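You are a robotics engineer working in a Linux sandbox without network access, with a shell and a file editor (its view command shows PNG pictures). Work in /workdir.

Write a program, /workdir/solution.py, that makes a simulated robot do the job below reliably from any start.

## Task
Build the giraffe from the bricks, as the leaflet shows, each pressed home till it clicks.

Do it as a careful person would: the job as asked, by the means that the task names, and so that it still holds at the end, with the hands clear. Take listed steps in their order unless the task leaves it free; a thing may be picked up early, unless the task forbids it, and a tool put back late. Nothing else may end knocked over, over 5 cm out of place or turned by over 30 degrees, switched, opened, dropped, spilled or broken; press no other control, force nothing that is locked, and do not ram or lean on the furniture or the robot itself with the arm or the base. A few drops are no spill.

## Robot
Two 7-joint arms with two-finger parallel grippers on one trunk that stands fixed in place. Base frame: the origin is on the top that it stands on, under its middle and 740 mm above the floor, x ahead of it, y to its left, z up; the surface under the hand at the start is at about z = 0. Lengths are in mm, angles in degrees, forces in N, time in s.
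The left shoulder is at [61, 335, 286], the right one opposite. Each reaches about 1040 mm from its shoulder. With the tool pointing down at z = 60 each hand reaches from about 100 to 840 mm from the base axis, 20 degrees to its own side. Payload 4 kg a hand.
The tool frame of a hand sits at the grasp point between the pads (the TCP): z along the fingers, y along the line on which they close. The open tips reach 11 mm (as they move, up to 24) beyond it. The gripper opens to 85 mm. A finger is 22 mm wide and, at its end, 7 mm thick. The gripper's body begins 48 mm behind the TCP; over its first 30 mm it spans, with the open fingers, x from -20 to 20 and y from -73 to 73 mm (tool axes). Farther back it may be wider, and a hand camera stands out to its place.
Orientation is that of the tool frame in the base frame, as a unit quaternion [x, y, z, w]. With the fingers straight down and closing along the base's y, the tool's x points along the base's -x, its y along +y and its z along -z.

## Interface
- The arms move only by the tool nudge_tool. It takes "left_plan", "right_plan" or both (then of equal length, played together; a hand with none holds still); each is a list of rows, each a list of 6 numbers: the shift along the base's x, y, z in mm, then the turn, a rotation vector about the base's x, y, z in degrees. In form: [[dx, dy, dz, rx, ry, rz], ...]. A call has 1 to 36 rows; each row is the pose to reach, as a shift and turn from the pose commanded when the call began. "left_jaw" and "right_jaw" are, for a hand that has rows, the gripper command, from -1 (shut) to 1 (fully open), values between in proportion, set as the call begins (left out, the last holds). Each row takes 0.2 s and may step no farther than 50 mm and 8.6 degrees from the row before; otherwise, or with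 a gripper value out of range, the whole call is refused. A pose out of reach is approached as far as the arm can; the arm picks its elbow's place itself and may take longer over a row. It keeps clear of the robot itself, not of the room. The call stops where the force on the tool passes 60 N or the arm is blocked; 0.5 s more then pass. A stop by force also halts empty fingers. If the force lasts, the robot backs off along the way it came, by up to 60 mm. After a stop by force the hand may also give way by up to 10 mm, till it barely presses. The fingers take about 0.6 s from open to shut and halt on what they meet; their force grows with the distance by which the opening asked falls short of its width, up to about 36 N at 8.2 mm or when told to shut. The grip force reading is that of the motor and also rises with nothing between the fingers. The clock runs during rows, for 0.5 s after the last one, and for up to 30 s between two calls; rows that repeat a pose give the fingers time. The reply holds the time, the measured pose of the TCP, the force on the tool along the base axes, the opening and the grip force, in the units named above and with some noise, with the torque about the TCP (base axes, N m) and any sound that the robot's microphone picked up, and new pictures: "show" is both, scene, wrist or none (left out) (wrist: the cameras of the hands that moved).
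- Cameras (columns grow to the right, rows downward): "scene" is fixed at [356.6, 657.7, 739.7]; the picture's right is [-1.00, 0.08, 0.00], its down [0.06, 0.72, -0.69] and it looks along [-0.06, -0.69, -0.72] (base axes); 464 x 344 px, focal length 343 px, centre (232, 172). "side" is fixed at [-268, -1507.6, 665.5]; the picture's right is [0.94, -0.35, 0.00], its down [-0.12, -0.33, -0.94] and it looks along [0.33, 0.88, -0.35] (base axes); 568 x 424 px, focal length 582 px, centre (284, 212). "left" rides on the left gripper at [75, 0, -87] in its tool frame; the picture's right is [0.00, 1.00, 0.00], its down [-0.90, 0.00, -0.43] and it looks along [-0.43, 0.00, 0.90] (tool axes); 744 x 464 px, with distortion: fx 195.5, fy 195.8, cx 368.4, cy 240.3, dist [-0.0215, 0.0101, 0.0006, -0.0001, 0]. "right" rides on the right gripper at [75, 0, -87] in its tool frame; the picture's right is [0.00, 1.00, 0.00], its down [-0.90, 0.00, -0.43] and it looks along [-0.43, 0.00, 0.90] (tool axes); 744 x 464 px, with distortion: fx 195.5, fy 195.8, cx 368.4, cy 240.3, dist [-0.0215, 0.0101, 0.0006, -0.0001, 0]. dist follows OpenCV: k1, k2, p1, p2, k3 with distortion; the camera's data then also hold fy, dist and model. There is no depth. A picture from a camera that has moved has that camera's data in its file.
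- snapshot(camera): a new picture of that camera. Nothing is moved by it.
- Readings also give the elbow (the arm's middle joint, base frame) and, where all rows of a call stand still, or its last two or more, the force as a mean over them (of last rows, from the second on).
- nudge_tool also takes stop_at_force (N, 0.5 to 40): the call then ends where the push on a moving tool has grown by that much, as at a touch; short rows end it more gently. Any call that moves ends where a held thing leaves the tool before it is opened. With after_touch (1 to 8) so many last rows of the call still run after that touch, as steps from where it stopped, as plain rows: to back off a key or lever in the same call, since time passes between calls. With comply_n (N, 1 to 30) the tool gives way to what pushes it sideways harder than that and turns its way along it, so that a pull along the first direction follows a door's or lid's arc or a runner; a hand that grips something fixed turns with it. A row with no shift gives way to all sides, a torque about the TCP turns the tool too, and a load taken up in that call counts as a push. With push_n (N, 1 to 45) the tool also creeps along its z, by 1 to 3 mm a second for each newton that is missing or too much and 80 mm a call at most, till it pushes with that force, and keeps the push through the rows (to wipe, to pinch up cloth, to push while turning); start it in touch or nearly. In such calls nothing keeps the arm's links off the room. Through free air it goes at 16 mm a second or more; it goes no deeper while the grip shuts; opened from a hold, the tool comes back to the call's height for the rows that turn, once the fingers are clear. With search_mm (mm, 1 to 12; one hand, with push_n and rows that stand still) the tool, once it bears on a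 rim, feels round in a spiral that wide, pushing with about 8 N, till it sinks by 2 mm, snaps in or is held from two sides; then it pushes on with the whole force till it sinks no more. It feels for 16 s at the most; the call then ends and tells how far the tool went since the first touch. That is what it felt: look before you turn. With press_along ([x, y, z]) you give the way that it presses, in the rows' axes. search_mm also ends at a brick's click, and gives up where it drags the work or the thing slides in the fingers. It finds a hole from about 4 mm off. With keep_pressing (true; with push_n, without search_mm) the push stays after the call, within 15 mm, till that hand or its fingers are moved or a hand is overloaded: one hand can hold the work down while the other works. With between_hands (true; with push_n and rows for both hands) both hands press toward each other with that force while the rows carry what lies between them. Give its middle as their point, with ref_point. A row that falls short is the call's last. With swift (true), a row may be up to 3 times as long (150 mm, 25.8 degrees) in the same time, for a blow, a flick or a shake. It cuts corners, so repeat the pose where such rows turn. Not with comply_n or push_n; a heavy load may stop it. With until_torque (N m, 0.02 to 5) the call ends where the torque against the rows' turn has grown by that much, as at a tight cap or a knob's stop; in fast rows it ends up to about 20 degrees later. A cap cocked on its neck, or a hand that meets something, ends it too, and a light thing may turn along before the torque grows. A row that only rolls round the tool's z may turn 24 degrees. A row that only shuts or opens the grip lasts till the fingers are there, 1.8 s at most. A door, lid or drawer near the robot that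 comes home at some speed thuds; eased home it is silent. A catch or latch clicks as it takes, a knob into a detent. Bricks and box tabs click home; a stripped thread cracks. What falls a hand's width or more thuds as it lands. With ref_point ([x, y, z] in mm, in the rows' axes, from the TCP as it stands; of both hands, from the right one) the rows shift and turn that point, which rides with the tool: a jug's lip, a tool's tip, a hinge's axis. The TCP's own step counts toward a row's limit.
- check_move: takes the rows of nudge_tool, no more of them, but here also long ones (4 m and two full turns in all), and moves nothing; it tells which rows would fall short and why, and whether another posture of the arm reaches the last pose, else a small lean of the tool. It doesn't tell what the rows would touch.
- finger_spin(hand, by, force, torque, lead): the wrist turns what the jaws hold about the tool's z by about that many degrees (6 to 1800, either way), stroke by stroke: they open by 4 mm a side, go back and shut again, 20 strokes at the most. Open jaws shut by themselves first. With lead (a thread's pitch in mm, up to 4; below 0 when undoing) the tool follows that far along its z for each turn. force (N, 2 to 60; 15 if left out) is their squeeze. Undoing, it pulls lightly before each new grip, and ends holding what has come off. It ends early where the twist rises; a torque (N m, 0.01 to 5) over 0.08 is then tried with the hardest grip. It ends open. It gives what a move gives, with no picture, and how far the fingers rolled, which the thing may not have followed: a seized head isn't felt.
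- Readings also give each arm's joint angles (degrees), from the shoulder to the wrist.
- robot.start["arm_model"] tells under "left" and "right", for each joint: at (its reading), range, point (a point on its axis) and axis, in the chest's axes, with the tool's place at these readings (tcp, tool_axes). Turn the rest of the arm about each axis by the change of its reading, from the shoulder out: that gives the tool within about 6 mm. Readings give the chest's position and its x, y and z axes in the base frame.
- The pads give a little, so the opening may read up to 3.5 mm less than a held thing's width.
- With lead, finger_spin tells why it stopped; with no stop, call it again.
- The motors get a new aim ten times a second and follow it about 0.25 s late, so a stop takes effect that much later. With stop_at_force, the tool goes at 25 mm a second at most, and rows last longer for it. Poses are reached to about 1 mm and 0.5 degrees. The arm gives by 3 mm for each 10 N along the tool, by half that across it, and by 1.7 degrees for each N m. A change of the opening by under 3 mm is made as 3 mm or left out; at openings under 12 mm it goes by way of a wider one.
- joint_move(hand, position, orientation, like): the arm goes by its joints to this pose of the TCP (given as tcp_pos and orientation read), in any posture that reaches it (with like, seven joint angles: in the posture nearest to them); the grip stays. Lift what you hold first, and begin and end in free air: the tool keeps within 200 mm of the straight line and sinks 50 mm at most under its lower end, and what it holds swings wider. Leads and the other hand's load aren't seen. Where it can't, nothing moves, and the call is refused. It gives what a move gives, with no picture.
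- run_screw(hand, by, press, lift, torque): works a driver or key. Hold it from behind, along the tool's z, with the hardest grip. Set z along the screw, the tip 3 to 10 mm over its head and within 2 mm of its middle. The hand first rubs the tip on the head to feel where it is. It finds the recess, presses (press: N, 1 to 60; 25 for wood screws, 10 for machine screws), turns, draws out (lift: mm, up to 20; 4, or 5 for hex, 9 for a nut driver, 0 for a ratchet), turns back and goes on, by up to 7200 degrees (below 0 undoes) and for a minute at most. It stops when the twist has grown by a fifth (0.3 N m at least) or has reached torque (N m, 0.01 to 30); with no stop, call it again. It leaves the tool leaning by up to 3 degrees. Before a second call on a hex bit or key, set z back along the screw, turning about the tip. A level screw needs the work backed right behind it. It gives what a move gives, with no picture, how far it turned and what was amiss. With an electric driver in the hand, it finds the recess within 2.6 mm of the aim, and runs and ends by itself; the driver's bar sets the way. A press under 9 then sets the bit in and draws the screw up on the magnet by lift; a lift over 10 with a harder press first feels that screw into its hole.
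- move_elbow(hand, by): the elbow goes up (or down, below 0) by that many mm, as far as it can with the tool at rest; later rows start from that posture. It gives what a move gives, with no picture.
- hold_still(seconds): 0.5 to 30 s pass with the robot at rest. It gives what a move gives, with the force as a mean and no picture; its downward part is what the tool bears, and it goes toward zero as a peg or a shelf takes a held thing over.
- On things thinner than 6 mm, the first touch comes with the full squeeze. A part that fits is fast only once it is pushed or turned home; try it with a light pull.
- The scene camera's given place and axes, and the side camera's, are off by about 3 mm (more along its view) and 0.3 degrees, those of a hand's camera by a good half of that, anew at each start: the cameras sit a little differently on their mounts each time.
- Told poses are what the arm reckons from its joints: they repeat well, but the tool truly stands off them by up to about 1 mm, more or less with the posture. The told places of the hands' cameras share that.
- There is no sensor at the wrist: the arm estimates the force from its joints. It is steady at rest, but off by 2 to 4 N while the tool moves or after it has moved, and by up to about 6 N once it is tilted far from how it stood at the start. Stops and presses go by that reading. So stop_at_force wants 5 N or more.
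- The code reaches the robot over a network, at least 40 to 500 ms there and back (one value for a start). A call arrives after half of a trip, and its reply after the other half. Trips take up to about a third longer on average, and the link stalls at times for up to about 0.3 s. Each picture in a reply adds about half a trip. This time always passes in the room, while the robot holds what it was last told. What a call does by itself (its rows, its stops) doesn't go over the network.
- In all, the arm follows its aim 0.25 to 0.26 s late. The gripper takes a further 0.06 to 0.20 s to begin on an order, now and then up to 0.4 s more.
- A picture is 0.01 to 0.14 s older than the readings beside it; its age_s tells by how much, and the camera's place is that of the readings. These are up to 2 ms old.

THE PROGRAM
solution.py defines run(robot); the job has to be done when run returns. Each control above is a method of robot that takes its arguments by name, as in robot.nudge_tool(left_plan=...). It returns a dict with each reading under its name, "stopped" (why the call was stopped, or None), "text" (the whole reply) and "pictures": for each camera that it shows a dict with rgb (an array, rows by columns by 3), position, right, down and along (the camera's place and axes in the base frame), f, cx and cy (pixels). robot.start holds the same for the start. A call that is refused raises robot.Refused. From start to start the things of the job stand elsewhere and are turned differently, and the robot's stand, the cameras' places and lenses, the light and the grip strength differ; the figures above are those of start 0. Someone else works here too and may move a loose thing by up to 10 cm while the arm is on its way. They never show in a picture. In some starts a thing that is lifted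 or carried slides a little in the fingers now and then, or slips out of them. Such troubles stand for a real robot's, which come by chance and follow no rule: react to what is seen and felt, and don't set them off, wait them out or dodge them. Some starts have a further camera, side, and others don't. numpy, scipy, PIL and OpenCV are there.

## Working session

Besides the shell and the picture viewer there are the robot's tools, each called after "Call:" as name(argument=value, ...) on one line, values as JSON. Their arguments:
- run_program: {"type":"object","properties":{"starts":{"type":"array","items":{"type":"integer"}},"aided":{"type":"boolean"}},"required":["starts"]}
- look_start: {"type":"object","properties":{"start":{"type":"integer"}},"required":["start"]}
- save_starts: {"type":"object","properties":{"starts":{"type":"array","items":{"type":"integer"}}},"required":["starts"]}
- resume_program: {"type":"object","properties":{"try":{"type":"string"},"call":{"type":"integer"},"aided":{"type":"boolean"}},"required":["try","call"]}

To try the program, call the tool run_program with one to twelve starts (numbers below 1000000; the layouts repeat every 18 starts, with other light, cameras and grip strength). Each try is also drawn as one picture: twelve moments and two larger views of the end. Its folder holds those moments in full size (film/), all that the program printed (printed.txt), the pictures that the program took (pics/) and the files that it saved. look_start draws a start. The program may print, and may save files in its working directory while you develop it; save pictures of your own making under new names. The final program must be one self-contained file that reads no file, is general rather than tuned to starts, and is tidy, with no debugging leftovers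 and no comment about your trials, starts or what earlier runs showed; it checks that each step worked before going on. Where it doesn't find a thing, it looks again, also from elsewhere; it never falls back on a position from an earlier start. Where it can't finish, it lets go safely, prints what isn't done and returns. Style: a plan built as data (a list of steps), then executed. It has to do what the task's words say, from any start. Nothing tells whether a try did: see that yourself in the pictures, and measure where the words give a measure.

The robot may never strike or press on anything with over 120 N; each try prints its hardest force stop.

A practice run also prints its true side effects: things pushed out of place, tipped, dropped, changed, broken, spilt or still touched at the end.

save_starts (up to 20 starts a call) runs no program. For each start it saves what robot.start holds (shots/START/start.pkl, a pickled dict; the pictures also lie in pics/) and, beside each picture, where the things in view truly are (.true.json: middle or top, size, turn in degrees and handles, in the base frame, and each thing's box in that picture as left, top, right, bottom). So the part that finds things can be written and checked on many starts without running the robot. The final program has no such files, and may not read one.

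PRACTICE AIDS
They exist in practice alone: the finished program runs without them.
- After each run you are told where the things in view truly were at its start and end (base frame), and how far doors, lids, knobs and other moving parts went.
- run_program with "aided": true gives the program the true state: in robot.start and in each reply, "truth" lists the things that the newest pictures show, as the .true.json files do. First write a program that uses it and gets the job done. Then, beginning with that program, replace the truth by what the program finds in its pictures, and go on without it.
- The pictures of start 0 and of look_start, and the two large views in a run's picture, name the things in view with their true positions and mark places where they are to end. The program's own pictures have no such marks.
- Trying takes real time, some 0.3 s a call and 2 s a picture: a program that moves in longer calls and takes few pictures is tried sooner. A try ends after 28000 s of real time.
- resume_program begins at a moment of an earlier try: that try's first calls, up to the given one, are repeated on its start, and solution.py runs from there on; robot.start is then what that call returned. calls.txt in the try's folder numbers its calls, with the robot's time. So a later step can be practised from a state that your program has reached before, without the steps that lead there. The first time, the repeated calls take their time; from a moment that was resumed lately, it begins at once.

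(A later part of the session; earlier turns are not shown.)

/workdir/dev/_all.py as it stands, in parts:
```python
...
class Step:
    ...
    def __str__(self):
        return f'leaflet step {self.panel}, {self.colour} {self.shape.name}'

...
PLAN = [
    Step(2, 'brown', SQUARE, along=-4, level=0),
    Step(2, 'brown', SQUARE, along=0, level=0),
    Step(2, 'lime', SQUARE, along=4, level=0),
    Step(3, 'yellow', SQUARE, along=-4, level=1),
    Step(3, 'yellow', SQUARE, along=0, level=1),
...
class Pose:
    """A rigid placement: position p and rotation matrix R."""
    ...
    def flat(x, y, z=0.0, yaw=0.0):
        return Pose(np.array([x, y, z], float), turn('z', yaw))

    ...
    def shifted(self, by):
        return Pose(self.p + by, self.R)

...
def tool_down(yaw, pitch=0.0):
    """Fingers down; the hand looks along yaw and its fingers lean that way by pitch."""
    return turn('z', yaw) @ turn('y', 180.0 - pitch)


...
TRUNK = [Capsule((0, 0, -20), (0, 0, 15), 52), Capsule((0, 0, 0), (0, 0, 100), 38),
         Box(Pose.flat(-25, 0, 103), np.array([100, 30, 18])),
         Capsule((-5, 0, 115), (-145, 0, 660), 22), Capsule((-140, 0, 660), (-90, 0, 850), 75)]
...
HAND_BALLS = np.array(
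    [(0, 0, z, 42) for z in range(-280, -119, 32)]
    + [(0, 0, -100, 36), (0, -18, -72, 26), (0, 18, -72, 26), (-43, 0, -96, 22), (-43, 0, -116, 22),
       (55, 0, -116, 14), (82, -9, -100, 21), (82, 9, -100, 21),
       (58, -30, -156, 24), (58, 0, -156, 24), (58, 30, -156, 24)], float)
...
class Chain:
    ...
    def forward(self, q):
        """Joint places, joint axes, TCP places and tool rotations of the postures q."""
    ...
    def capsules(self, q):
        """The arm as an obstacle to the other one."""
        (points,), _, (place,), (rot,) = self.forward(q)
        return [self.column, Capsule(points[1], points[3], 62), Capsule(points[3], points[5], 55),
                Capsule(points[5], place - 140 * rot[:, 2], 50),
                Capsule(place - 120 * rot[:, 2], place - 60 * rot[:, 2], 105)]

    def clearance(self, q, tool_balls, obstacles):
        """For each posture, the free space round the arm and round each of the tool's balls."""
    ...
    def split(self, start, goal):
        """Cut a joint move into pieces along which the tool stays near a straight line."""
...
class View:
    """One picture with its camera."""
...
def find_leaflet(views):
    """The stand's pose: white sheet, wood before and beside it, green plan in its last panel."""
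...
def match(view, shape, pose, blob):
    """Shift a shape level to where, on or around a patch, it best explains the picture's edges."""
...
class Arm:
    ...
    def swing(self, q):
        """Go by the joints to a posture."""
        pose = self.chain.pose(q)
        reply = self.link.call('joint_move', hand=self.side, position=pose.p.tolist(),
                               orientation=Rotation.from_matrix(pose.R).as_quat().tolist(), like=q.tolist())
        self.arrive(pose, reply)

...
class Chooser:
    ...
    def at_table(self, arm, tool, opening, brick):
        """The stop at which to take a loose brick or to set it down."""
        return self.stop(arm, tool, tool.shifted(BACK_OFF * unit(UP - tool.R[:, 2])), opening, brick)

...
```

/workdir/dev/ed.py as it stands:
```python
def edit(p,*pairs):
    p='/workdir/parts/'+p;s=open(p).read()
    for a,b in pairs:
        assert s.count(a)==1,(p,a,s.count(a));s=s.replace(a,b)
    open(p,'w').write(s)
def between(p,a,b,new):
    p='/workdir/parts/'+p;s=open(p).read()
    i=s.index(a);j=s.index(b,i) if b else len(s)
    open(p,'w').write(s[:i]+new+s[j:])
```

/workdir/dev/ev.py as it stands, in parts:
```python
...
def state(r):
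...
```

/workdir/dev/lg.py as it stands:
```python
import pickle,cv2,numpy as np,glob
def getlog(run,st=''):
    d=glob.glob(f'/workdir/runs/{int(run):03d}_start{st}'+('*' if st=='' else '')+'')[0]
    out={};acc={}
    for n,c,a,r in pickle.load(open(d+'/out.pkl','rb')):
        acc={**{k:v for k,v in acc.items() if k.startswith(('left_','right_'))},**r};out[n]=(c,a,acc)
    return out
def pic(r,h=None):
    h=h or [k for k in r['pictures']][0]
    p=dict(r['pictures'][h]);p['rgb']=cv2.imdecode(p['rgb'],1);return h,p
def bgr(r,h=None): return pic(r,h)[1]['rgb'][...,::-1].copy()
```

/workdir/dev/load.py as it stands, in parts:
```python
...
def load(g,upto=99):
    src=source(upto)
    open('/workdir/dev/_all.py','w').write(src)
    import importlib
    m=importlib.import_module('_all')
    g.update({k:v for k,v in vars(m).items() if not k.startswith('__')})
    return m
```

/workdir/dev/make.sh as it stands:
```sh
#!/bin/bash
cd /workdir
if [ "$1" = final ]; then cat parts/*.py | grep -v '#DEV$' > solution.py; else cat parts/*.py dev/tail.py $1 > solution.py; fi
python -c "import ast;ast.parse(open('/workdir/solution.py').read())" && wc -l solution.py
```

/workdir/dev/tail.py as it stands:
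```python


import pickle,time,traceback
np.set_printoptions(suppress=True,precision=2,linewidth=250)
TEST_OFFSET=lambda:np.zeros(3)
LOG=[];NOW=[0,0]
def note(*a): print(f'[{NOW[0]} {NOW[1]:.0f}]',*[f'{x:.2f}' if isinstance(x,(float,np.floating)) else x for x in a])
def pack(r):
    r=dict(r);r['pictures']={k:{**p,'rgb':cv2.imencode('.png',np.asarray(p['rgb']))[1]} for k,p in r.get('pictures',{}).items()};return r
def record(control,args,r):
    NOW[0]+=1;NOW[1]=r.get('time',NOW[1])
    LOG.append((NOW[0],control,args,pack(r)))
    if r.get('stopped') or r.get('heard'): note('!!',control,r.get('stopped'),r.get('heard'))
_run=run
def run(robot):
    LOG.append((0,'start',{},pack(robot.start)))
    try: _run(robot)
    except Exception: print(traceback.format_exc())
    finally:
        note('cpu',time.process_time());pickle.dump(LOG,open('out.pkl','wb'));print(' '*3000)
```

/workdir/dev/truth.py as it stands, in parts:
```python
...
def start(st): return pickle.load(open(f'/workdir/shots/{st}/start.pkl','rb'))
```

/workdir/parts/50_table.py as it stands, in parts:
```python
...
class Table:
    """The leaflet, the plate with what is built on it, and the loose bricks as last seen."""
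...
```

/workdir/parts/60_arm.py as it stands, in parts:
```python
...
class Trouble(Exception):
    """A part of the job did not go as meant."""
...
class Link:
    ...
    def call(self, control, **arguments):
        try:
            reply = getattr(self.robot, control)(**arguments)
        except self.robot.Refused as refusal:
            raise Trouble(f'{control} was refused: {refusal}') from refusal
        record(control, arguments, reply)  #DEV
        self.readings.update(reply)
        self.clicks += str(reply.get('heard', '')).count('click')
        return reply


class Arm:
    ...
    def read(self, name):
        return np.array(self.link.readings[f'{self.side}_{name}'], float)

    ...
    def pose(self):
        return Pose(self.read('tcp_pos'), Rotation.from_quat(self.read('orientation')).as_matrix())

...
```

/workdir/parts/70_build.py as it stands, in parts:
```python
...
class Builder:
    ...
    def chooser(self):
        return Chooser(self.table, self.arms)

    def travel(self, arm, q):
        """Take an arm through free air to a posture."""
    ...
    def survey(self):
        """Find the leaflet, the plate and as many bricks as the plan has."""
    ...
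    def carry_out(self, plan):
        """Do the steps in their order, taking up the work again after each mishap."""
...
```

```bash
cd /workdir/runs; grep -vE "\] (  press|  touch|  wiggled|plate|see|load|home|seat|placed|check) " 014_start22/printed.txt | cut -c1-190 | grep -v click | sed 's/leaflet step//'; echo; grep -vE "\] (  press|  touch|  wiggled|plate|see|load|home|seat|placed|check) " 014_start23/printed.txt | cut -c1-190 | grep -v click| sed 's/leaflet step//'
```

```text
[0 0] look_at [180. -20.  12.] 300 right
[4 16] transfer  2, brown 2x2 brick right [250.87 258.8   -0.02] tool z [ 0. -0. -1.] to None [ 0.  0. -1.]
[12 42] !! joint_move stopped (right hand): the held thing left the tool; the commanded pose is now the measured one None
 2, brown 2x2 brick: stopped (right hand): the held thing left the tool; the commanded pose is now the measured one
[13 43] look_at [277.26  99.61  20.  ] 210 right
[15 45] transfer  2, brown 2x2 brick left [271.15 192.63  10.78] tool z [ 0.01  0.17 -0.98] to [ 180. -140.    0.] [ 0.17 -0.   -0.98]
[26 85] lift 0.60 0.46
[34 102] transfer  2, brown 2x2 brick left [ 180.82 -140.53   -0.13] tool z [-0. -0. -1.] to None [-0. -0. -1.]
[53 134] lift 0.72 0.28
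[60 149] lift 0.75 0.31
[67 163] lift 0.70 0.26
[75 179] transfer  2, brown 2x2 brick left [421.35 251.38  -0.01] tool z [ 0. -0. -1.] to None [ 0. -0. -1.]
[95 214] transfer  2, lime 2x2 brick right [374.77 320.79  -0.01] tool z [-0. -0. -1.] to None [ 0. -0. -1.]
[101 230] transfer  2, lime 2x2 brick left [377.56 324.86   0.08] tool z [-0.  0. -1.] to None [-0. -0. -1.]
[124 277] transfer  3, yellow 2x2 brick left [ 249.75 -251.21   -0.07] tool z [-0.  0. -1.] to None [-0. -0. -1.]
[144 314] transfer  3, yellow 2x2 brick right [165.58 107.73   0.1 ] tool z [ 0. -0. -1.] to None [ 0. -0. -1.]
[167 357] transfer  3, lime sloped brick right [141.51  -9.97  -0.1 ] tool z [-0.14 -0.02 -0.99] to None [-0.    0.14 -0.99]
[180 386] !! nudge_tool None pop
[187 398] transfer  4, yellow 2x6 brick right [419.21  41.76  -0.03] tool z [-0.  0. -1.] to None [-0.  0. -1.]
[229 476] transfer  5, orange 2x2 brick right [ 306.06 -135.84   -0.14] tool z [ 0.  0. -1.] to None [-0.  0. -1.]
[251 513] transfer  5, yellow sloped brick left [102.22  50.03  -0.09] tool z [-0.29  0.18 -0.94] to [136.52 103.48   0.  ] [-0.24  0.24 -0.94]
[268 552] transfer  5, yellow sloped brick right [135.29 102.63  -0.09] tool z [-0.  0. -1.] to None [ 0. -0. -1.]
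[292 605] transfer  5, yellow 2x2 brick right [289.95 376.4    0.04] tool z [ 0.02  0.14 -0.99] to None [-0.    0.14 -0.99]
[312 643] transfer  6, orange 2x2 brick right [ 381.79 -329.25    0.01] tool z [-0. -0. -1.] to None [ 0. -0. -1.]
[334 686] transfer  7, yellow 2x2 brick right [ 89.61 240.21  -0.02] tool z [-0.13  0.05 -0.99] to None [-0.14 -0.   -0.99]
[356 727] transfer  8, orange 2x2 brick left [274.91 541.55  -0.1 ] tool z [-0.  0. -1.] to None [-0.  0. -1.]
[379 772] transfer  9, yellow 2x4 brick left [ 427.93 -127.55    0.05] tool z [-0.  0. -1.] to None [-0.  0. -1.]
[399 807] transfer  10, brown sloped brick left [572.08 350.02  -0.09] tool z [ 0. -0. -1.] to None [ 0. -0. -1.]
[408 829] !! joint_move stopped (left hand): the held thing left the tool; the commanded pose is now the measured one None
 10, brown sloped brick: stopped (left hand): the held thing left the tool; the commanded pose is now the measured one
 10, brown sloped brick: the left hand fell short
[410 832] look_at [284.74 103.13 173.6 ] 210 left
[415 845] look_at [540. 460.  12.] 250 left
[417 850] look_at [562.64 490.8    6.37] 200 left
 10, brown sloped brick: no arm can get at the brick
[419 853] look_at [282.27 101.69 173.6 ] 210 left
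[424 862] look_at [562.41 490.46   6.47] 200 left
 10, brown sloped brick: no arm can get at the brick
[427 870] look_at [282.55 102.85 173.6 ] 210 left
[432 882] look_at [561.97 491.9    6.51] 200 left
 10, brown sloped brick: no arm can get at the brick
[435 890] look_at [285.18 101.88 173.6 ] 210 left
[439 899] look_at [562.38 490.71   6.5 ] 200 left
 10, brown sloped brick: no arm can get at the brick
[442 907] look_at [285.07 102.02 173.6 ] 210 left
[447 917] look_at [562.11 491.27   6.39] 200 left
 10, brown sloped brick: no arm can get at the brick
[449 924] look_at [282.46 102.08 173.6 ] 210 left
[455 943] look_at [563.46 489.64   6.42] 200 left
 10, brown sloped brick: no arm can get at the brick
Not done:  10, brown sloped brick
[459 960] cpu 128.43
                                                                                                                                                                                              

[0 0] look_at [180. -20.  12.] 300 left
[4 15] transfer  2, brown 2x2 brick left [438.02 125.04   0.04] tool z [ 0.  0. -1.] to None [ 0.  0. -1.]
[25 58] transfer  2, brown 2x2 brick left [345.5  128.75  -0.11] tool z [ 0.  0. -1.] to None [ 0.  0. -1.]
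[46 95] transfer  2, lime 2x2 brick left [316.34 -13.7    0.07] tool z [ 0.  0. -1.] to None [ 0.  0. -1.]
[66 129] transfer  3, yellow 2x2 brick left [ 377.78 -158.65   -0.13] tool z [ 0.  0. -1.] to None [ 0.  0. -1.]
[87 165] transfer  3, yellow 2x2 brick left [348.94  46.75  -0.04] tool z [ 0.  0. -1.] to None [ 0.  0. -1.]
[107 198] transfer  3, lime sloped brick right [ 331.7  -488.45    0.01] tool z [ 0.  0. -1.] to None [-0.  0. -1.]
[130 242] transfer  4, yellow 2x6 brick left [425.58  22.11  -0.08] tool z [-0.  0. -1.] to None [-0.  0. -1.]
[142 266] !! joint_move stopped (left hand): the held thing left the tool; the commanded pose is now the measured one None
 4, yellow 2x6 brick: stopped (left hand): the held thing left the tool; the commanded pose is now the measured one
 4, yellow 2x6 brick: the left hand fell short
[144 269] look_at [ 211.21 -178.48   58.4 ] 210 left
[148 277] look_at [420. 100.  12.] 250 left
[150 281] transfer  4, yellow 2x6 brick left [397.75 -26.52  -0.04] tool z [-0.  0. -1.] to None [-0.  0. -1.]
[193 362] transfer  5, orange 2x2 brick left [ 245.12 -338.95   -0.05] tool z [-0.  0. -1.] to None [-0.  0. -1.]
[215 397] transfer  5, yellow sloped brick left [374.68 -90.49  -0.01] tool z [ 0. -0. -1.] to None [-0.  0. -1.]
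[237 444] transfer  5, yellow 2x2 brick left [196.12 106.33   0.07] tool z [ 0.  0. -1.] to None [-0.  0. -1.]
[257 480] transfer  6, orange 2x2 brick left [ 326.19 -389.62   -0.04] tool z [ 0.05 -0.13 -0.99] to None [ 0.01 -0.14 -0.99]
[277 515] transfer  7, yellow 2x2 brick left [ 124.41 -259.46   -0.12] tool z [ 0.25 -0.43 -0.87] to [ 260. -380.    0.] [-0.   -0.5  -0.87]
 7, yellow 2x2 brick: joint_move was refused: it found no way there; nothing moved
 7, yellow 2x2 brick: joint_move was refused: it found no way there; nothing moved
 7, yellow 2x2 brick: joint_move was refused: it found no way there; nothing moved
 7, yellow 2x2 brick: joint_move was refused: it found no way there; nothing moved
 7, yellow 2x2 brick: joint_move was refused: it found no way there; nothing moved
 7, yellow 2x2 brick: joint_move was refused: it found no way there; nothing moved
 7, yellow 2x2 brick: joint_move was refused: it found no way there; nothing moved
 7, yellow 2x2 brick: joint_move was refused: it found no way there; nothing moved
Not done:  7, yellow 2x2 brick
Not done:  8, orange 2x2 brick
Not done:  9, yellow 2x4 brick
Not done:  10, brown sloped brick
[295 558] cpu 76.30
                                                                                                                                                                                              
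```

```bash
cd /workdir/runs; sed -n '/^\[167 /,/^\[187 /p' 014_start22/printed.txt | cut -c1-170 | grep -v see; echo; sed -n '/^\[34 /,/^\[75 /p' 014_start22/printed.txt | cut -c1-170| grep -v see; tail -22 014_start23/calls.txt | cut -c1-150; cd ../dev; python - <<'E'
from lg import *
np.set_printoptions(suppress=True,precision=1,linewidth=200)
L=getlog(14,23)
for n in list(range(141,145))+list(range(278,296)):
    if n in L:
        c,a,r=L[n];print(n,c,np.array(a.get('position',[])),np.array(a.get('like',[])),'->',r['left_tcp_pos'],r['left_joint angles'],(r['stopped'] or '')[:40])
print(L[143][1])
E
```

```text
[167 357] plate [280.4  104.31   0.22] [-0.44 -0.23 92.  ] 78.95 0.59 [0.59]
[167 357] placed [ 0.31 -0.08  0.97] 0.68 yellow
[167 357] transfer leaflet step 3, lime sloped brick right [141.51  -9.97  -0.1 ] tool z [-0.14 -0.02 -0.99] to None [-0.    0.14 -0.99]
[176 377] plate [277.25  99.23  -0.94] [-0.25  0.01 91.91] 76.32 0.70 [0.7  0.43 0.28 0.46 0.25]
[176 377] load [ 0.8   1.27 31.41] 0.68 free [ 0.36  0.   -0.04] [-0.01 -0.75 -0.03] 0.71 1.04
[176 377] home [ 5.48 -1.73 60.66] [0.   0.22 0.45] tips [9.53 6.46] -0.02 dz -0.11 0.00
[176 377] seat 96 0.61
[179 382] plate [277.13  99.01   0.31] [-0.1  -0.04 91.91] 71.16 0.75 [0.75 0.42 0.23 0.43]
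[179 382] load [ 1.01  1.41 30.96] 0.60 free [ 0.28 -0.    0.01] [-0.04 -0.71  0.01] 0.63 1.05
[179 382] home [-0.04  0.08 11.53] [ 0.04  0.21 -0.12] tips [9.11 6.05] -0.00 dz 0.31 0.31
[180 386] !! nudge_tool None pop
[180 386]   touch [-0.07  0.47  3.54] [-2.3 -0.5  5.7]
[181 390]   wiggled [0.63 1.07 3.54] [-1.7  1.5  4.6]
[182 392]   press -3.00 3.14 [-0.74 -1.53 10.55] 0
[183 394] !! nudge_tool None click, click
[183 394]   press -5.56 -0.26 [-1.05 -1.04 11.05] 2
[187 398] plate [277.86  99.13   0.06] [-0.22  0.03 91.59] 76.66 0.70 [0.7]

[34 102] plate [274.99 103.25  -0.1 ] [-0.08 -0.16 90.64] 71.85 0.86 [0.86]
[34 102] transfer leaflet step 2, brown 2x2 brick left [ 180.82 -140.53   -0.13] tool z [-0. -0. -1.] to None [-0. -0. -1.]
[43 116] plate [276.06 102.11   1.58] [-0.19 -0.04 90.67] 84.01 0.73 [0.73]
[43 116] load [ 0.43 -0.14 31.21] 0.65 free [ 0.33  0.06 -0.37] [ 0.18 -0.24  0.08] 0.66 1.01
[43 116] home [ 0.98 -1.32 40.99] [ 0.    0.11 -0.21] tips [7.76 7.76] -0.01 dz -0.71 0.00
[43 116] seat 52 0.59
[46 120] plate [276.1  101.79  -0.21] [-0.12  0.11 90.72] 73.51 0.78 [0.78]
[46 120] load [ 0.87 -0.29 31.15] 0.64 free [ 0.18  0.02 -0.31] [0.05 0.07 0.07] 0.64 1.00
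[46 120] home [-0.02 -0.09 12.1 ] [ 0.    0.11 -0.27] tips [7.7 7.7] -0.02 dz -0.65 -0.21
[47 123]   touch [ 0.15 -0.71  3.6 ] [0.1 0.5 3.4]
[48 127]   wiggled [ 0.75 -0.21  3.8 ] [0.8 1.4 6.7]
[49 129]   press -3.00 3.70 [ 0.67  2.45 15.95] 0
[50 131]   press -5.56 3.70 [-0.21  2.15 22.4 ] 0
[53 134] lift 0.72 0.28
[53 134] plate [276.41 101.99  -0.05] [-0.14  0.08 90.79] 74.79 0.78 [0.78]
[53 134] load [ 0.7  -0.4  30.96] 0.64 free [ 0.14  0.01 -0.24] [0.04 0.05 0.12] 0.65 1.00
[53 134] home [-0.66  0.72 11.63] [ 0.    0.11 -0.33] tips [7.52 7.52] -0.03 dz -0.47 -0.05
[54 137]   touch [ 0.1  -1.01  3.73] [-0.4  0.5  4.5]
[55 142]   wiggled [ 0.5  -1.41  3.83] [-0.5  0.2  5.1]
[56 144]   press -3.00 3.63 [-0.24 -0.26 15.07] 0
[57 146]   press -5.56 3.63 [-1.27  1.48 22.59] 0
[60 149] lift 0.75 0.31
[60 149] plate [276.88 101.39   0.04] [-0.09  0.09 90.81] 74.90 0.79 [0.79]
[60 149] load [ 0.83 -0.12 30.91] 0.64 free [ 0.06  0.02 -0.23] [0.07 0.27 0.11] 0.64 1.00
[60 149] home [-0.19  1.68 11.82] [0.   0.11 0.11] tips [7.46 7.46] -0.01 dz -0.41 0.04
[61 152]   touch [ 0.45 -0.68  3.62] [-1.2  1.8  5.7]
[62 156]   wiggled [ 0.45 -0.68  3.62] [-0.2  1.2  4.9]
[63 158]   press -3.00 3.62 [-0.5   3.19 15.6 ] 0
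[64 160]   press -5.56 3.62 [ 0.69  3.22 22.81] 0
[67 163] lift 0.70 0.26
[67 163] plate [276.81 101.13  -0.24] [-0.13  0.01 90.78] 74.63 0.77 [0.77]
[67 163] load [ 0.79 -0.12 30.9 ] 0.63 free [ 0.14  0.01 -0.25] [0.06 0.07 0.12] 0.64 1.00
[67 163] home [-1.96  0.64 11.45] [0.   0.11 0.14] tips [7.45 7.45] -0.01 dz -0.40 -0.24
[68 167]   touch [ 0.11 -0.71  3.34] [-0.1  2.3  3.2]
[69 171]   wiggled [-0.49 -0.51  3.14] [-0.4  1.5  4. ]
[70 173]   press -3.00 1.04 [-1.07 -0.37 11.83] 0
[71 174] !! nudge_tool None click
[71 174]   press -5.56 -0.06 [-0.39  0.34 14.92] 1
[75 179] plate [275.94 100.44  -0.05] [-0.22  0.07 91.  ] 88.92 0.71 [0.71]
274 512.6 s nudge_tool
275 514.2 s nudge_tool
276 515.4 s nudge_tool
277 515.5 s snapshot
278 520.6 s joint_move
279 524.8 s joint_move
280 526.0 s nudge_tool
281 526.1 s snapshot
282 532.6 s nudge_tool
283 534.5 s nudge_tool
284 536.2 s nudge_tool
285 537.4 s nudge_tool
286 540.5 s joint_move
287 542.0 s nudge_tool
288 543.6 s nudge_tool
289 545.2 s nudge_tool
290 546.8 s nudge_tool
291 548.3 s nudge_tool
292 549.9 s nudge_tool
293 551.5 s nudge_tool
294 553.0 s nudge_tool
295 558.4 s joint_move
141 nudge_tool [] [] -> [425.4, 22.3, 85.6] [38.6, 37.8, -2.1, 97.7, 1.8, 44.7, 46.4] 
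142 joint_move [ 213.3 -210.4  116.7] [74.  44.  -0.  77.   0.  58.9 12.3] -> [381.9, -57.9, 92.8] [48.5, 39.7, -2.5, 91.7, 1.9, 48.7, 36.0] stopped (left hand): the held thing left
143 nudge_tool [] [] -> [385.5, -53.8, 93.3] [48.1, 39.6, -2.3, 91.8, 1.9, 48.7, 36.2] 
144 nudge_tool [] [] -> [385.5, -53.8, 93.2] [48.1, 39.6, -2.3, 91.8, 1.9, 48.7, 36.2] 
278 joint_move [ 238.7 -113.5  524.9] [ 72.9 -16.9   3.1 117.4  13.7   9.9 -35.4] -> [238.3, -113.1, 525.1] [70.5, -16.9, 1.3, 117.2, 10.2, 10.1, -32.2] 
279 joint_move [ 112.3 -239.    81.4] [ 89.5  39.3  -5.6 107.7  70.6  20.9 -98.5] -> [111.8, -238.7, 81.3] [90.2, 39.3, -4.8, 107.5, 69.5, 20.9, -97.9] 
280 nudge_tool [] [] -> [111.9, -238.6, 81.4] [90.1, 39.2, -4.8, 107.7, 69.8, 20.4, -97.6] 
281 snapshot [] [] -> [111.9, -238.6, 81.4] [90.1, 39.2, -4.8, 107.7, 69.8, 20.4, -97.6] 
282 nudge_tool [] [] -> [116.0, -243.1, 59.9] [92.1, 41.9, -1.0, 107.5, 74.2, 17.3, -102.7] 
283 nudge_tool [] [] -> [120.0, -250.1, 28.5] [95.7, 46.3, 5.1, 106.6, 82.1, 12.5, -112.3] 
284 nudge_tool [] [] -> [119.9, -249.9, 28.4] [95.7, 46.3, 5.1, 106.7, 82.1, 12.4, -112.4] 
285 nudge_tool [] [] -> [112.6, -237.7, 81.2] [90.4, 39.1, -4.2, 107.9, 69.7, 20.0, -97.5] 
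286 joint_move [398.2 -94.7 455.2] [ 61.2   0.7  -8.5 111.4  76.7  34.5 -70.4] -> [398.2, -94.1, 455.4] [62.0, 0.5, -7.4, 111.5, 76.5, 34.0, -70.1] 
287 nudge_tool [] [] -> [398.0, -94.5, 455.1] [62.0, 0.5, -7.5, 111.5, 76.5, 34.0, -70.1] 
288 nudge_tool [] [] -> [398.0, -94.5, 455.1] [62.0, 0.5, -7.5, 111.5, 76.5, 34.0, -70.1] 
289 nudge_tool [] [] -> [398.0, -94.5, 455.1] [62.0, 0.5, -7.5, 111.5, 76.5, 34.0, -70.1] 
290 nudge_tool [] [] -> [398.0, -94.5, 455.1] [62.0, 0.5, -7.5, 111.5, 76.5, 34.0, -70.1] 
291 nudge_tool [] [] -> [398.0, -94.5, 455.1] [62.0, 0.5, -7.5, 111.5, 76.5, 34.0, -70.1] 
292 nudge_tool [] [] -> [398.0, -94.5, 455.1] [62.0, 0.5, -7.5, 111.5, 76.5, 34.0, -70.1] 
293 nudge_tool [] [] -> [398.0, -94.5, 455.1] [62.0, 0.5, -7.5, 111.5, 76.5, 34.0, -70.1] 
294 nudge_tool [] [] -> [398.0, -94.5, 455.1] [62.0, 0.5, -7.5, 111.5, 76.5, 34.0, -70.1] 
295 joint_move [ 434.6  328.7 1023.4] [  0.  -12.    0.   42.    0.   50.  -70.1] -> [435.2, 328.5, 1023.2] [0.9, -12.1, 0.4, 42.3, 0.5, 49.7, -70.0] 
{'left_plan': [[0.0, 0.0, 0.0, 0.0, 0.0, 0.0], [0.0, 0.0, 0.0, 0.0, 0.0, 0.0], [0.0, 0.0, 0.0, 0.0, 0.0, 0.0], [0.0, 0.0, 0.0, 0.0, 0.0, 0.0]], 'left_jaw': -1.0}
```

```bash
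cd /workdir/dev; cat > seatstat.py <<'E'
import re,sys,glob,numpy as np
for f in sorted(sum((glob.glob(f'/workdir/runs/{a}*/printed.txt') for a in sys.argv[1:]),[])):
    print(f.split('/')[-2]);line=''
    for l in open(f):
        m=re.match(r'\[(\d+) \d+\] +(\S+) (.*)',l)
        if not m: continue
        n,k,r=m.groups()
        if k=='transfer': name=re.sub(r'leaflet step | brick| \[.*','',r)
        if k=='touch':
            if line: print(line)
            line=f'{n:>3} {name[:22]:22} '+re.match(r'\[.*?\]',r).group(0).replace('  ',' ')
        if k=='wiggled': line+=' w'+re.match(r'\[.*?\]',r).group(0).replace('  ',' ')
        if k=='press' and line:
            v=r.replace('[',' ').replace(']',' ').split();line+=f' |{float(v[1]):.1f} {float(v[4]):.0f}N'+'*'*int(v[5])
    print(line)
E
python seatstat.py 014; grep -c pop ../runs/01[01]*/printed.txt
```

```text
014_start22
 47 2, brown 2x2 left      [ 0.15 -0.71 3.6 ] w[ 0.75 -0.21 3.8 ] |3.7 16N |3.7 22N
 54 2, brown 2x2 left      [ 0.1 -1.01 3.73] w[ 0.5 -1.41 3.83] |3.6 15N |3.6 23N
 61 2, brown 2x2 left      [ 0.45 -0.68 3.62] w[ 0.45 -0.68 3.62] |3.6 16N |3.6 23N
 68 2, brown 2x2 left      [ 0.11 -0.71 3.34] w[-0.49 -0.51 3.14] |1.0 12N |-0.1 15N*
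 88 2, brown 2x2 left      [-0.33 -0.56 2.9 ] w[-0.33 -0.16 2.5 ] |0.7 9N |-0.7 11N*
118 2, lime 2x2 left       [ 0.02 -0.23 2.98] w[-0.68 -0.33 2.68] |-0.1 8N*
137 3, yellow 2x2 left     [ 0.31 -0.7  3.03] w[ 0.51 -0.3  2.93] |1.7 11N |-0.6 12N*
160 3, yellow 2x2 right    [ 0.16 -0.29 2.9 ] w[ 0.46 -0.29 2.7 ] |1.1 9N |-0.3 12N*
180 3, lime sloped right   [-0.07 0.47 3.54] w[0.63 1.07 3.54] |3.1 11N |-0.3 11N**
200 4, yellow 2x6 right    [0.47 0.66 3.36] w[0.87 1.06 3.26] |3.1 12N |2.9 16N |0.6 18N |-0.1 20N* |-0.7 5N |-0.7 16N |-0.8 26N |-0.8 39N |-0.9 42N |-0.9 46N |-0.6 5N |-0.6 15N |-0.7 24N |-0.7 33N |-0.8 42N |-0.8 45N
244 5, orange 2x2 right    [-0.06 0.37 3.62] w[0.74 0.47 3.32] |1.2 9N |0.4 13N*
286 5, yellow sloped right [ 0.06 -0.22 3.54] w[0.16 0.98 3.54] |0.3 8N*
305 5, yellow 2x2 right    [ 0.5 -0.26 3.33] w[ 0.4 -0.76 3.13] |2.4 11N |-0.2 11N*
325 6, orange 2x2 right    [ 0.04 -0.46 2.86] w[-0.06 -0.36 2.66] |2.3 10N |-0.2 11N |-0.2 17N |-0.3 20N*
349 7, yellow 2x2 right    [ 0.26 -0.17 3.59] w[1.76 0.23 2.29] |1.8 9N |-0.9 10N*
372 8, orange 2x2 left     [0.18 0.1 2.61] w[-0.02 0.1  2.51] |1.5 8N |-1.0 9N*
392 9, yellow 2x4 left     [0.45 0.1 2.61] w[0.05 0.4 2.01] |1.5 9N |-1.4 10N*
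014_start23
 17 2, brown 2x2 left      [-0.15 -0.27 3.8 ] w[ 0.85 -0.27 2.5 ] |2.3 7N |0.0 8N |-0.5 12N*
 38 2, brown 2x2 left      [ 0.19 -0.58 2.55] w[-0.41 -0.48 2.35] |1.9 9N |-0.5 10N |-0.6 15N*
 59 2, lime 2x2 left       [0.36 0.07 2.61] w[-0.34 -0.23 2.41] |1.7 10N |-0.6 10N*
 79 3, yellow 2x2 left     [0.24 0.11 2.78] w[-0.26 0.61 2.58] |2.4 9N |0.1 9N |-0.5 12N*
100 3, yellow 2x2 left     [-0.39 0.05 3.83] w[ 0.11 -0.55 2.83] |1.9 9N |-0.4 9N*
123 3, lime sloped right   [0.29 0.01 2.9 ] w[-0.41 0.71 3.1 ] |0.2 8N |-0.5 14N*
163 4, yellow 2x6 left     [ 0.02 -0.27 3.44] w[ 0.02 -0.57 3.34] |3.1 9N |2.9 12N |0.7 15N |0.2 18N |0.1 21N* |-0.3 5N |-0.4 12N |-0.4 19N |-0.4 27N |-0.6 34N |-0.6 41N |-0.4 6N |-0.5 14N |-0.5 22N |-0.6 31N |-0.6 39N |-0.6 44N
208 5, orange 2x2 left     [ 0.23 -0.15 3.03] w[ 0.03 -0.25 2.83] |2.6 9N |-0.3 9N*
230 5, yellow sloped left  [-0.03 -0.15 2.75] w[ 0.17 -0.25 2.55] |2.2 9N |-0.6 9N*
250 5, yellow 2x2 left     [ 0.13 -0.04 2.72] w[-0.17 0.66 2.82] |2.3 10N |-0.6 11N*
270 6, orange 2x2 left     [0.07 0.14 2.4 ] w[ 0.27 -0.26 2.2 ] |2.0 9N |-0.8 9N*
../runs/010_start0/printed.txt:0
../runs/011_start1/printed.txt:0
```

```bash
cd /workdir/dev; cat > t31.py <<'E'
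from ev import *
np.set_printoptions(suppress=True,precision=1,linewidth=200)
L=getlog(14,23);r0=L[0][2];r=L[286][2]
class R: start={**r0,**r,'pictures':{k:pic(r0,k)[1] for k in r0['pictures']}};Refused=Exception
M.record=lambda *a:0
b=Builder(R);stand=find_leaflet([View(p) for p in R.start['pictures'].values()]);print(stand.p,stand.yaw)
b.table=tb=Table(stand,[a.chain.foot for a in b.arms])
tb.plate,tb.built,loose=state(L[281][2]);tb.plate=Pose.flat(211,-180,0,94);tb.built=PLAN[:11]
arm=b.arms[0];print(arm.q,b.arms[1].q,arm.chain.low,arm.chain.high)
rot=tool_down(90,-30);print(rot[:,2])
tool=Pose(np.array([260,-372,28.]),rot)
s=b.chooser().at_table(arm,tool,42,None);print(s.q,s.before.p,s.cost)
way=np.linspace(arm.q,s.q,8)
for q in way:
    P,_,pl,_=arm.chain.forward(q);print(q,'elbow',P[0,3],'wrist',P[0,5],pl[0],arm.chain.clearance(q,HAND_BALLS,TRUNK).min().round(),arm.chain.clearance(q,HAND_BALLS,b.arms[1].chain.capsules(b.arms[1].q)).min().round())
print(arm.chain.split(arm.q,s.q))
E
python t31.py
```

```text
[ 472. -213.    0.] 0.0
[ 62.    0.5  -7.4 111.5  76.5  34.  -70.1] [  -1.3  -11.8   -0.3   41.4   -1.5   50.6 -140.6] [-169. -120. -169.    6. -169. -112. -170.] [169. 120. 169. 141. 169. 112. 170.]
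[-0.  -0.5 -0.9]
[ 70.3  51.1   1.9  78.7 -28.8  24.5  44.1] [ 260.  -357.8   81.1] 1.5716142509815623
[ 62.    0.5  -7.4 111.5  76.5  34.  -70.1] elbow [ 66.2 330.1 706.7] wrist [162.7  55.  588.7] [398.4 -94.3 454.8] 180.0 217.0
[ 63.2   7.7  -6.1 106.8  61.5  32.6 -53.8] elbow [ 90.1 282.6 703. ] wrist [183.9  12.3 572.5] [ 391.  -127.3  389.7] 184.0 225.0
[ 64.4  14.9  -4.8 102.1  46.4  31.3 -37.5] elbow [111.7 235.  692.6] wrist [203.2 -29.8 549.7] [ 373.9 -162.5  328.3] 186.0 222.0
[ 65.6  22.2  -3.4  97.4  31.4  29.9 -21.1] elbow [130.5 188.  675.7] wrist [220.3 -70.4 520.6] [ 350.9 -200.   271.7] 184.0 187.0
[66.8 29.4 -2.1 92.8 16.3 28.6 -4.8] elbow [146.5 142.6 652.6] wrist [ 234.7 -108.7  485.5] [ 325.3 -239.2  219.9] 178.0 153.0
[67.9 36.6 -0.8 88.1  1.3 27.2 11.5] elbow [159.3  99.5 623.7] wrist [ 246.2 -144.1  444.8] [ 300.3 -279.5  171.8] 180.0 121.0
[ 69.1  43.8   0.5  83.4 -13.7  25.9  27.8] elbow [168.9  59.6 589.4] wrist [ 254.7 -175.7  399.2] [ 278.  -319.5  126.1] 163.0 97.0
[ 70.3  51.1   1.9  78.7 -28.8  24.5  44.1] elbow [175.4  23.5 550.2] wrist [ 260.  -202.9  349.1] [ 260.  -357.7   81.1] 117.0 89.0
[array([ 70.3,  51.1,   1.9,  78.7, -28.8,  24.5,  44.1])]
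```

```bash
cd /workdir/dev; python - <<'E'
from ed import *
edit('60_arm.py',("            raise Trouble(f'{control} was refused","            note('refused', arguments, self.readings['left_joint angles'], self.readings['right_joint angles'])  #DEV\n            raise Trouble(f'{control} was refused"))
E
cat > x_ref.py <<'E'

def _run(robot):
    r0=pickle.load(open('/workdir/runs/014_start23/out.pkl','rb'))[0][3]
    robot.start.setdefault('arm_model',r0['arm_model'])
    for k,v in r0.items():
        if k!='pictures': robot.start.setdefault(k,v)
    b=Builder(robot);b.link.call('hold_still',seconds=0.5);rng=np.random.default_rng(1)
    b.table=tb=Table(Pose.flat(472,-213),[a.chain.foot for a in b.arms]);tb.plate=Pose.flat(211,-180,0,94);tb.built=PLAN[:11]
    arm=b.arms[0];q0=arm.q
    for yaw in range(0,360,45):
        tool=Pose(np.array([260,-380,28.]),tool_down(yaw,-30));tool=tool.shifted(-16*tool.R[:,2]*[1,1,0])
        s=b.chooser().at_table(arm,tool,42,None)
        if not s: continue
        note('try',yaw,s.q,s.cost,tool.R[:,2])
        try: b.travel(arm,s.q);note('ok');b.travel(arm,q0)
        except Trouble as e: note(e)
E
./make.sh dev/x_ref.py
```

```text
2110 solution.py
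```

Call:
resume_program(try="014_start23", call=286)

```text
start 23: the program ran to its end; ended at 581 s after 5 calls; force stops 0; side effects: giraffe is still touched; picture: runs/015_start23/film.png
truly, at the start (base frame, mm): green base plate middle [215.0, -176.0, 5.0], turned 93.0 degrees; brown two-by-two brick middle [439.0, 125.0, 12.0], turned -145.0 degrees; brown two-by-two brick middle [346.0, 128.0, 12.0], turned -16.0 degrees; light green two-by-two brick middle [317.0, -13.0, 12.0], turned -60.0 degrees; yellow two-by-two brick middle [350.0, 47.0, 12.0], turned 54.0 degrees; yellow two-by-two brick middle [377.0, -158.0, 12.0], turned -154.0 degrees; light green two-by-two sloped brick middle [332.0, -488.0, 12.0], turned 15.0 degrees; yellow two-by-six brick middle [426.0, 22.0, 12.0], turned -88.0 degrees; yellow two-by-two sloped brick middle [374.0, -90.0, 12.0], turned 97.0 degrees; orange two-by-two brick middle [245.0, -339.0, 12.0], turned -60.0 degrees; yellow two-by-two brick middle [198.0, 106.0, 12.0], turned -91.0 degrees; orange two-by-two brick middle [326.0, -389.0, 12.0], turned -69.0 degrees; yellow two-by-two brick middle [125.0, -259.0, 12.0], turned 30.0 degrees; orange two-by-two brick middle [134.0, -34.0, 12.0], turned 178.0 degrees; yellow two-by-four brick middle [391.0, -285.0, 12.0], turned -56.0 degrees; brown two-by-two sloped brick middle [288.0, 139.0, 12.0], turned -128.0 degrees
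truly, at the end (base frame, mm): green base plate middle [211.0, -180.0, 5.0], turned 94.0 degrees; brown two-by-two brick middle [216.0, -244.0, 18.0], turned -176.0 degrees; brown two-by-two brick middle [211.0, -180.0, 18.0], turned -86.0 degrees; light green two-by-two brick middle [206.0, -116.0, 18.0], turned -86.0 degrees; yellow two-by-two brick middle [211.0, -180.0, 37.0], turned 4.0 degrees; yellow two-by-two brick middle [216.0, -244.0, 37.0], turned -176.0 degrees; light green two-by-two sloped brick middle [206.0, -116.0, 37.0], turned 94.0 degrees; yellow two-by-six brick middle [213.0, -212.0, 57.0], turned -86.0 degrees; yellow two-by-two sloped brick middle [216.0, -244.0, 76.0], turned -86.0 degrees; orange two-by-two brick middle [213.0, -212.0, 76.0], turned -86.0 degrees; yellow two-by-two brick middle [211.0, -180.0, 76.0], turned -86.0 degrees; orange two-by-two brick middle [211.0, -180.0, 95.0], turned -86.0 degrees; yellow two-by-two brick middle [413.0, -104.0, 447.0], turned 48.0 degrees; orange two-by-two brick middle [134.0, -34.0, 12.0], turned 178.0 degrees; yellow two-by-four brick middle [391.0, -285.0, 12.0], turned -56.0 degrees; brown two-by-two sloped brick middle [288.0, 139.0, 12.0], turned -128.0 degrees
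```

```bash
cd /workdir; cut -c1-420 runs/015_start23/printed.txt | sed -E 's/(\.[0-9])[0-9]+/\1/g' | head -40
```

```text
[1 542] try 45 [ 61.0  64.1   0.5  48.4 -33.3   62.8  88.5] 1.1 [-0.3 -0.3 -0.8]
[2 553] ok
[3 563] try 90 [ 70.3  51.0   1.8  78.7  -28.7  24.4  44.1] 1.5 [-0.   -0.5  -0.8]
[4 572] ok
[5 581] cpu 0.7
                                                                                                                                                                                                                                                                                                                                                                                                                                    
```

```bash
cd /workdir/dev; cat > replay.py <<'E'
"""b=replay(run,start,upto): runs the current parts on the logged replies; gives the Builder at that call"""
from load import *; M=load(globals())
import pickle,glob,cv2,numpy as np,traceback
np.set_printoptions(suppress=True,precision=1,linewidth=200)
class Halt(BaseException): pass
def unpack(r):
    r=dict(r);r['pictures']={k:{**p,'rgb':cv2.imdecode(p['rgb'],1)} for k,p in r.get('pictures',{}).items()};return r
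def replay(run,st,upto,verbose_from=10**9):
    LOG=pickle.load(open(f'/workdir/runs/{int(run):03d}_start{st}/out.pkl','rb'))
    class R:
        start=unpack(LOG[0][3]);i=0
        class Refused(Exception): pass
        def __getattr__(s,name):
            def f(**a):
                R.asked=(name,a)
                if R.i+1>=len(LOG) or LOG[R.i+1][0]>upto: raise Halt
                R.i+=1;n,c,a0,r=LOG[R.i]
                if c!=name or ('position' in a and np.abs(np.subtract(a['position'],a0['position'])).max()>3): print('diverged at',n,c,name);raise Halt
                if 'refused' in r: raise R.Refused(r['refused'])
                return unpack(r)
            return f
    M.record=lambda *a:0;M.TEST_OFFSET=lambda:np.zeros(3)
    M.note=lambda *a:print(LOG[R.i][0],*a) if LOG[R.i][0]>=verbose_from else 0
    b=M.Builder(R())
    try: b.survey();b.carry_out(M.PLAN)
    except Halt as e: b.tb=e.__traceback__
    b.asked=R.asked
    return b
def frames(b):
    out={};t=b.tb
    while t: out[t.tb_frame.f_code.co_name]=t.tb_frame.f_locals;t=t.tb_next
    return out
E
python - <<'E'
s=open('tail.py').read()
s=s.replace("_run=run","def refused(control,args,why): LOG.append((NOW[0],control,args,{'refused':str(why),'pictures':{}}));note('refused',why,{k:np.round(v,1) for k,v in args.items() if k in('position','like')})\n_run=run")
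open('tail.py','w').write(s)
s=open('lg.py').read()
s=s.replace("        acc={**","        if 'refused' in r: continue\n        acc={**");open('lg.py','w').write(s)
from ed import *
between('60_arm.py',"            note('refused'","            raise Trouble(f'{control} was","            refused(control, arguments, refusal)  #DEV\n")
s=open('replay.py').read().replace("M.record=lambda","M.refused=M.record=lambda");open('replay.py','w').write(s)
E
cat > t32.py <<'E'
from replay import *
b=replay(14,23,286);print(b.asked);F=frames(b);print(F['travel']['way'],b.arms[0].q);arm=b.arms[0]
for q in np.linspace(arm.q,b.asked[1]['like'],6):
    P,_,pl,_=arm.chain.forward(q);print(q,'elbow',P[0,3],'wrist',P[0,5],pl[0],arm.chain.clearance(q,HAND_BALLS,TRUNK).min().round(),arm.chain.clearance(q,HAND_BALLS,b.arms[1].chain.capsules(b.arms[1].q)).min().round())
E
cat > t33.py <<'E'
from replay import *
b=replay(14,22,417);b.link=None
for a in b.arms: a.link=type('L',(),{'readings':a.link.readings})
pickle.dump((b.table,b.arms[0].chain,b.arms[1].chain,b.arms[0].link.readings),open('/tmp/s22.pkl','wb'))
print([(x.colour,x.shape.name,x.pose.p,x.pose.R.round(2),x.score) for x in b.table.bricks])
E
export OMP_NUM_THREADS=1; python t32.py | sed -E 's/(\.[0-9])[0-9]+/\1/g' & python t33.py | tail -12; wait
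```

```text
leaflet step 4, yellow 2x6 brick: stopped (left hand): the held thing left the tool; the commanded pose is now the measured one
leaflet step 4, yellow 2x6 brick: the left hand fell short
('joint_move', {'hand': 'left', 'position': [259.9, -356.1, 81.4], 'orientation': [-0.6, 0.6, -0.1, -0.1], 'like': [70.2, 50.8, 1.9, 79.0, -29.0, 24.3, 44.4]})
[array([ 61.2,   0.7,  -8.5, 111.4,  76.7,  34.5, -70.4]), array([ 70.3,  50.9,   1.9,  79.1, -29.1,  24.4,  44.5])] [ 62.    0.5  -7.4 111.5  76.5  34.  -70.1]
[ 62.    0.5  -7.4 111.5  76.5  34.  -70.1] elbow [ 66.2 330.1 706.7] wrist [162.7  55.  588.7] [398.4 -94.3 454.8] 180.0 217.0
[ 63.7  10.6  -5.5 105.   55.4  32.1 -47.2] elbow [ 98.9 263.8 699.6] wrist [191.8  -4.3 564.1] [ 384.9 -140.7  364.3] 184.0 228.0
[ 65.3  20.7  -3.7  98.5  34.3  30.1 -24.3] elbow [126.8 197.8 679.8] wrist [216.9 -61.7 526.8] [ 355.3 -191.5  282.3] 186.0 194.0
[67.  30.7 -1.8 92.  13.1 28.2 -1.4] elbow [149.1 134.4 647.7] wrist [ 237.1 -115.   477.7] [ 319.7 -246.1  209.8] 178.0 146.0
[68.6 40.8  0.  85.5 -8.  26.3 21.6] elbow [165.3  75.9 604.4] wrist [ 251.6 -162.2  418.1] [ 286.1 -302.2  144.2] 181.0 105.0
[ 70.3  50.9   1.9  79.1 -29.1  24.4  44.5] elbow [175.3  24.4 551.3] wrist [ 260.  -201.4  349.4] [ 260.  -356.2   81.4] 118.0 89.0
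leaflet step 2, brown 2x2 brick: stopped (right hand): the held thing left the tool; the commanded pose is now the measured one
leaflet step 10, brown sloped brick: stopped (left hand): the held thing left the tool; the commanded pose is now the measured one
leaflet step 10, brown sloped brick: the left hand fell short
[]
```

```bash
cd /workdir/dev; cat > x_ref.py <<'E'

def _run(robot):
    r0=pickle.load(open('/workdir/runs/014_start23/out.pkl','rb'))[0][3]
    for k,v in r0.items():
        if k!='pictures': robot.start.setdefault(k,v)
    b=Builder(robot);b.link.call('hold_still',seconds=0.5);arm=b.arms[0];q0=arm.q
    goal=np.array([ 70.27,  50.87,   1.9,  79.07, -29.07,  24.37,  44.47])
    for share in (1,1,0.98,0.9,0.5):
        for g in (goal,goal+[0,0,0,0,0,0,0.5],goal+[0.3,0,0,0,0,0,0]):
            try: arm.swing(q0+share*(g-q0));note('ok',share,arm.q,b.link.readings['text'][:300]);arm.swing(goal);note('ok2');return
            except Trouble as e: note(share,e)
E
./make.sh dev/x_ref.py
```

```text
2106 solution.py
```

Call:
resume_program(try="014_start23", call=286)

```text
start 23: the program ran to its end; ended at 552 s after 9 calls; force stops 0; side effects: giraffe is still touched; picture: runs/016_start23/film.png
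truly, at the start (base frame, mm): green base plate middle [215.0, -176.0, 5.0], turned 93.0 degrees; brown two-by-two brick middle [439.0, 125.0, 12.0], turned -145.0 degrees; brown two-by-two brick middle [346.0, 128.0, 12.0], turned -16.0 degrees; light green two-by-two brick middle [317.0, -13.0, 12.0], turned -60.0 degrees; yellow two-by-two brick middle [350.0, 47.0, 12.0], turned 54.0 degrees; yellow two-by-two brick middle [377.0, -158.0, 12.0], turned -154.0 degrees; light green two-by-two sloped brick middle [332.0, -488.0, 12.0], turned 15.0 degrees; yellow two-by-six brick middle [426.0, 22.0, 12.0], turned -88.0 degrees; yellow two-by-two sloped brick middle [374.0, -90.0, 12.0], turned 97.0 degrees; orange two-by-two brick middle [245.0, -339.0, 12.0], turned -60.0 degrees; yellow two-by-two brick middle [198.0, 106.0, 12.0], turned -91.0 degrees; orange two-by-two brick middle [326.0, -389.0, 12.0], turned -69.0 degrees; yellow two-by-two brick middle [125.0, -259.0, 12.0], turned 30.0 degrees; orange two-by-two brick middle [134.0, -34.0, 12.0], turned 178.0 degrees; yellow two-by-four brick middle [391.0, -285.0, 12.0], turned -56.0 degrees; brown two-by-two sloped brick middle [288.0, 139.0, 12.0], turned -128.0 degrees
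truly, at the end (base frame, mm): green base plate middle [211.0, -180.0, 5.0], turned 94.0 degrees; brown two-by-two brick middle [216.0, -244.0, 18.0], turned -176.0 degrees; brown two-by-two brick middle [211.0, -180.0, 18.0], turned -86.0 degrees; light green two-by-two brick middle [206.0, -116.0, 18.0], turned -86.0 degrees; yellow two-by-two brick middle [211.0, -180.0, 37.0], turned 4.0 degrees; yellow two-by-two brick middle [216.0, -244.0, 37.0], turned -176.0 degrees; light green two-by-two sloped brick middle [206.0, -116.0, 37.0], turned 94.0 degrees; yellow two-by-six brick middle [213.0, -212.0, 57.0], turned -86.0 degrees; yellow two-by-two sloped brick middle [216.0, -244.0, 76.0], turned -86.0 degrees; orange two-by-two brick middle [213.0, -212.0, 76.0], turned -86.0 degrees; yellow two-by-two brick middle [211.0, -180.0, 76.0], turned -86.0 degrees; orange two-by-two brick middle [211.0, -180.0, 95.0], turned -86.0 degrees; yellow two-by-two brick middle [260.0, -367.0, 65.0], turned 0.0 degrees; orange two-by-two brick middle [134.0, -34.0, 12.0], turned 178.0 degrees; yellow two-by-four brick middle [391.0, -285.0, 12.0], turned -56.0 degrees; brown two-by-two sloped brick middle [288.0, 139.0, 12.0], turned -128.0 degrees
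```

```bash
cd /workdir; cut -c1-420 runs/016_start23/printed.txt | sed -E 's/(\.[0-9])[0-9]+/\1/g' | head -40
```

```text
[1 542] refused it found no way there; nothing moved {'position': array([ 260.3, -356. ,   81.5]), 'like': array([ 70.3,  50.9,   1.9,  79.1, -29.1,  24.4,  44.5])}
[1 542] 1 joint_move was refused: it found no way there; nothing moved
[1 542] refused it found no way there; nothing moved {'position': array([ 260.3, -356. ,   81.5]), 'like': array([ 70.3,  50.9,   1.9,  79.1, -29.1,  24.4,  45. ])}
[1 542] 1 joint_move was refused: it found no way there; nothing moved
[1 542] refused it found no way there; nothing moved {'position': array([ 256.7, -357.1,   81.5]), 'like': array([ 70.6,  50.9,   1.9,  79.1, -29.1,  24.4,  44.5])}
[1 542] 1 joint_move was refused: it found no way there; nothing moved
[1 542] refused it found no way there; nothing moved {'position': array([ 260.3, -356. ,   81.5]), 'like': array([ 70.3,  50.9,   1.9,  79.1, -29.1,  24.4,  44.5])}
[1 542] 1 joint_move was refused: it found no way there; nothing moved
[1 542] refused it found no way there; nothing moved {'position': array([ 260.3, -356. ,   81.5]), 'like': array([ 70.3,  50.9,   1.9,  79.1, -29.1,  24.4,  45. ])}
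[1 542] 1 joint_move was refused: it found no way there; nothing moved
[1 542] refused it found no way there; nothing moved {'position': array([ 256.7, -357.1,   81.5]), 'like': array([ 70.6,  50.9,   1.9,  79.1, -29.1,  24.4,  44.5])}
[1 542] 1 joint_move was refused: it found no way there; nothing moved
[2 551] ok 0.9 [ 69.2  49.9   0.1  79.8 -24.5  24.   40.3] time: 550.7
left_tcp_pos: [262.5, -351.1, 87.7]
left_orientation: [0.6, -0.6, 0.1, 0.1]
left_wrist_force: [1.6, 0.8, 0.7]
left_torque: [-0.0, 0.2, 0.0]
left_grip_width: 31.6
left_gripper_force: 38.9
left_joint angles: [69.2, 49.9, 0.1, 79.8, -24.5, 24.0, 40.3]
left_elbow: [178.9, 31.1, 557
[3 552] ok2
[3 552] cpu 0.3
                                                                                                                                                                                                                                                                                                                                                                                                                                    
```

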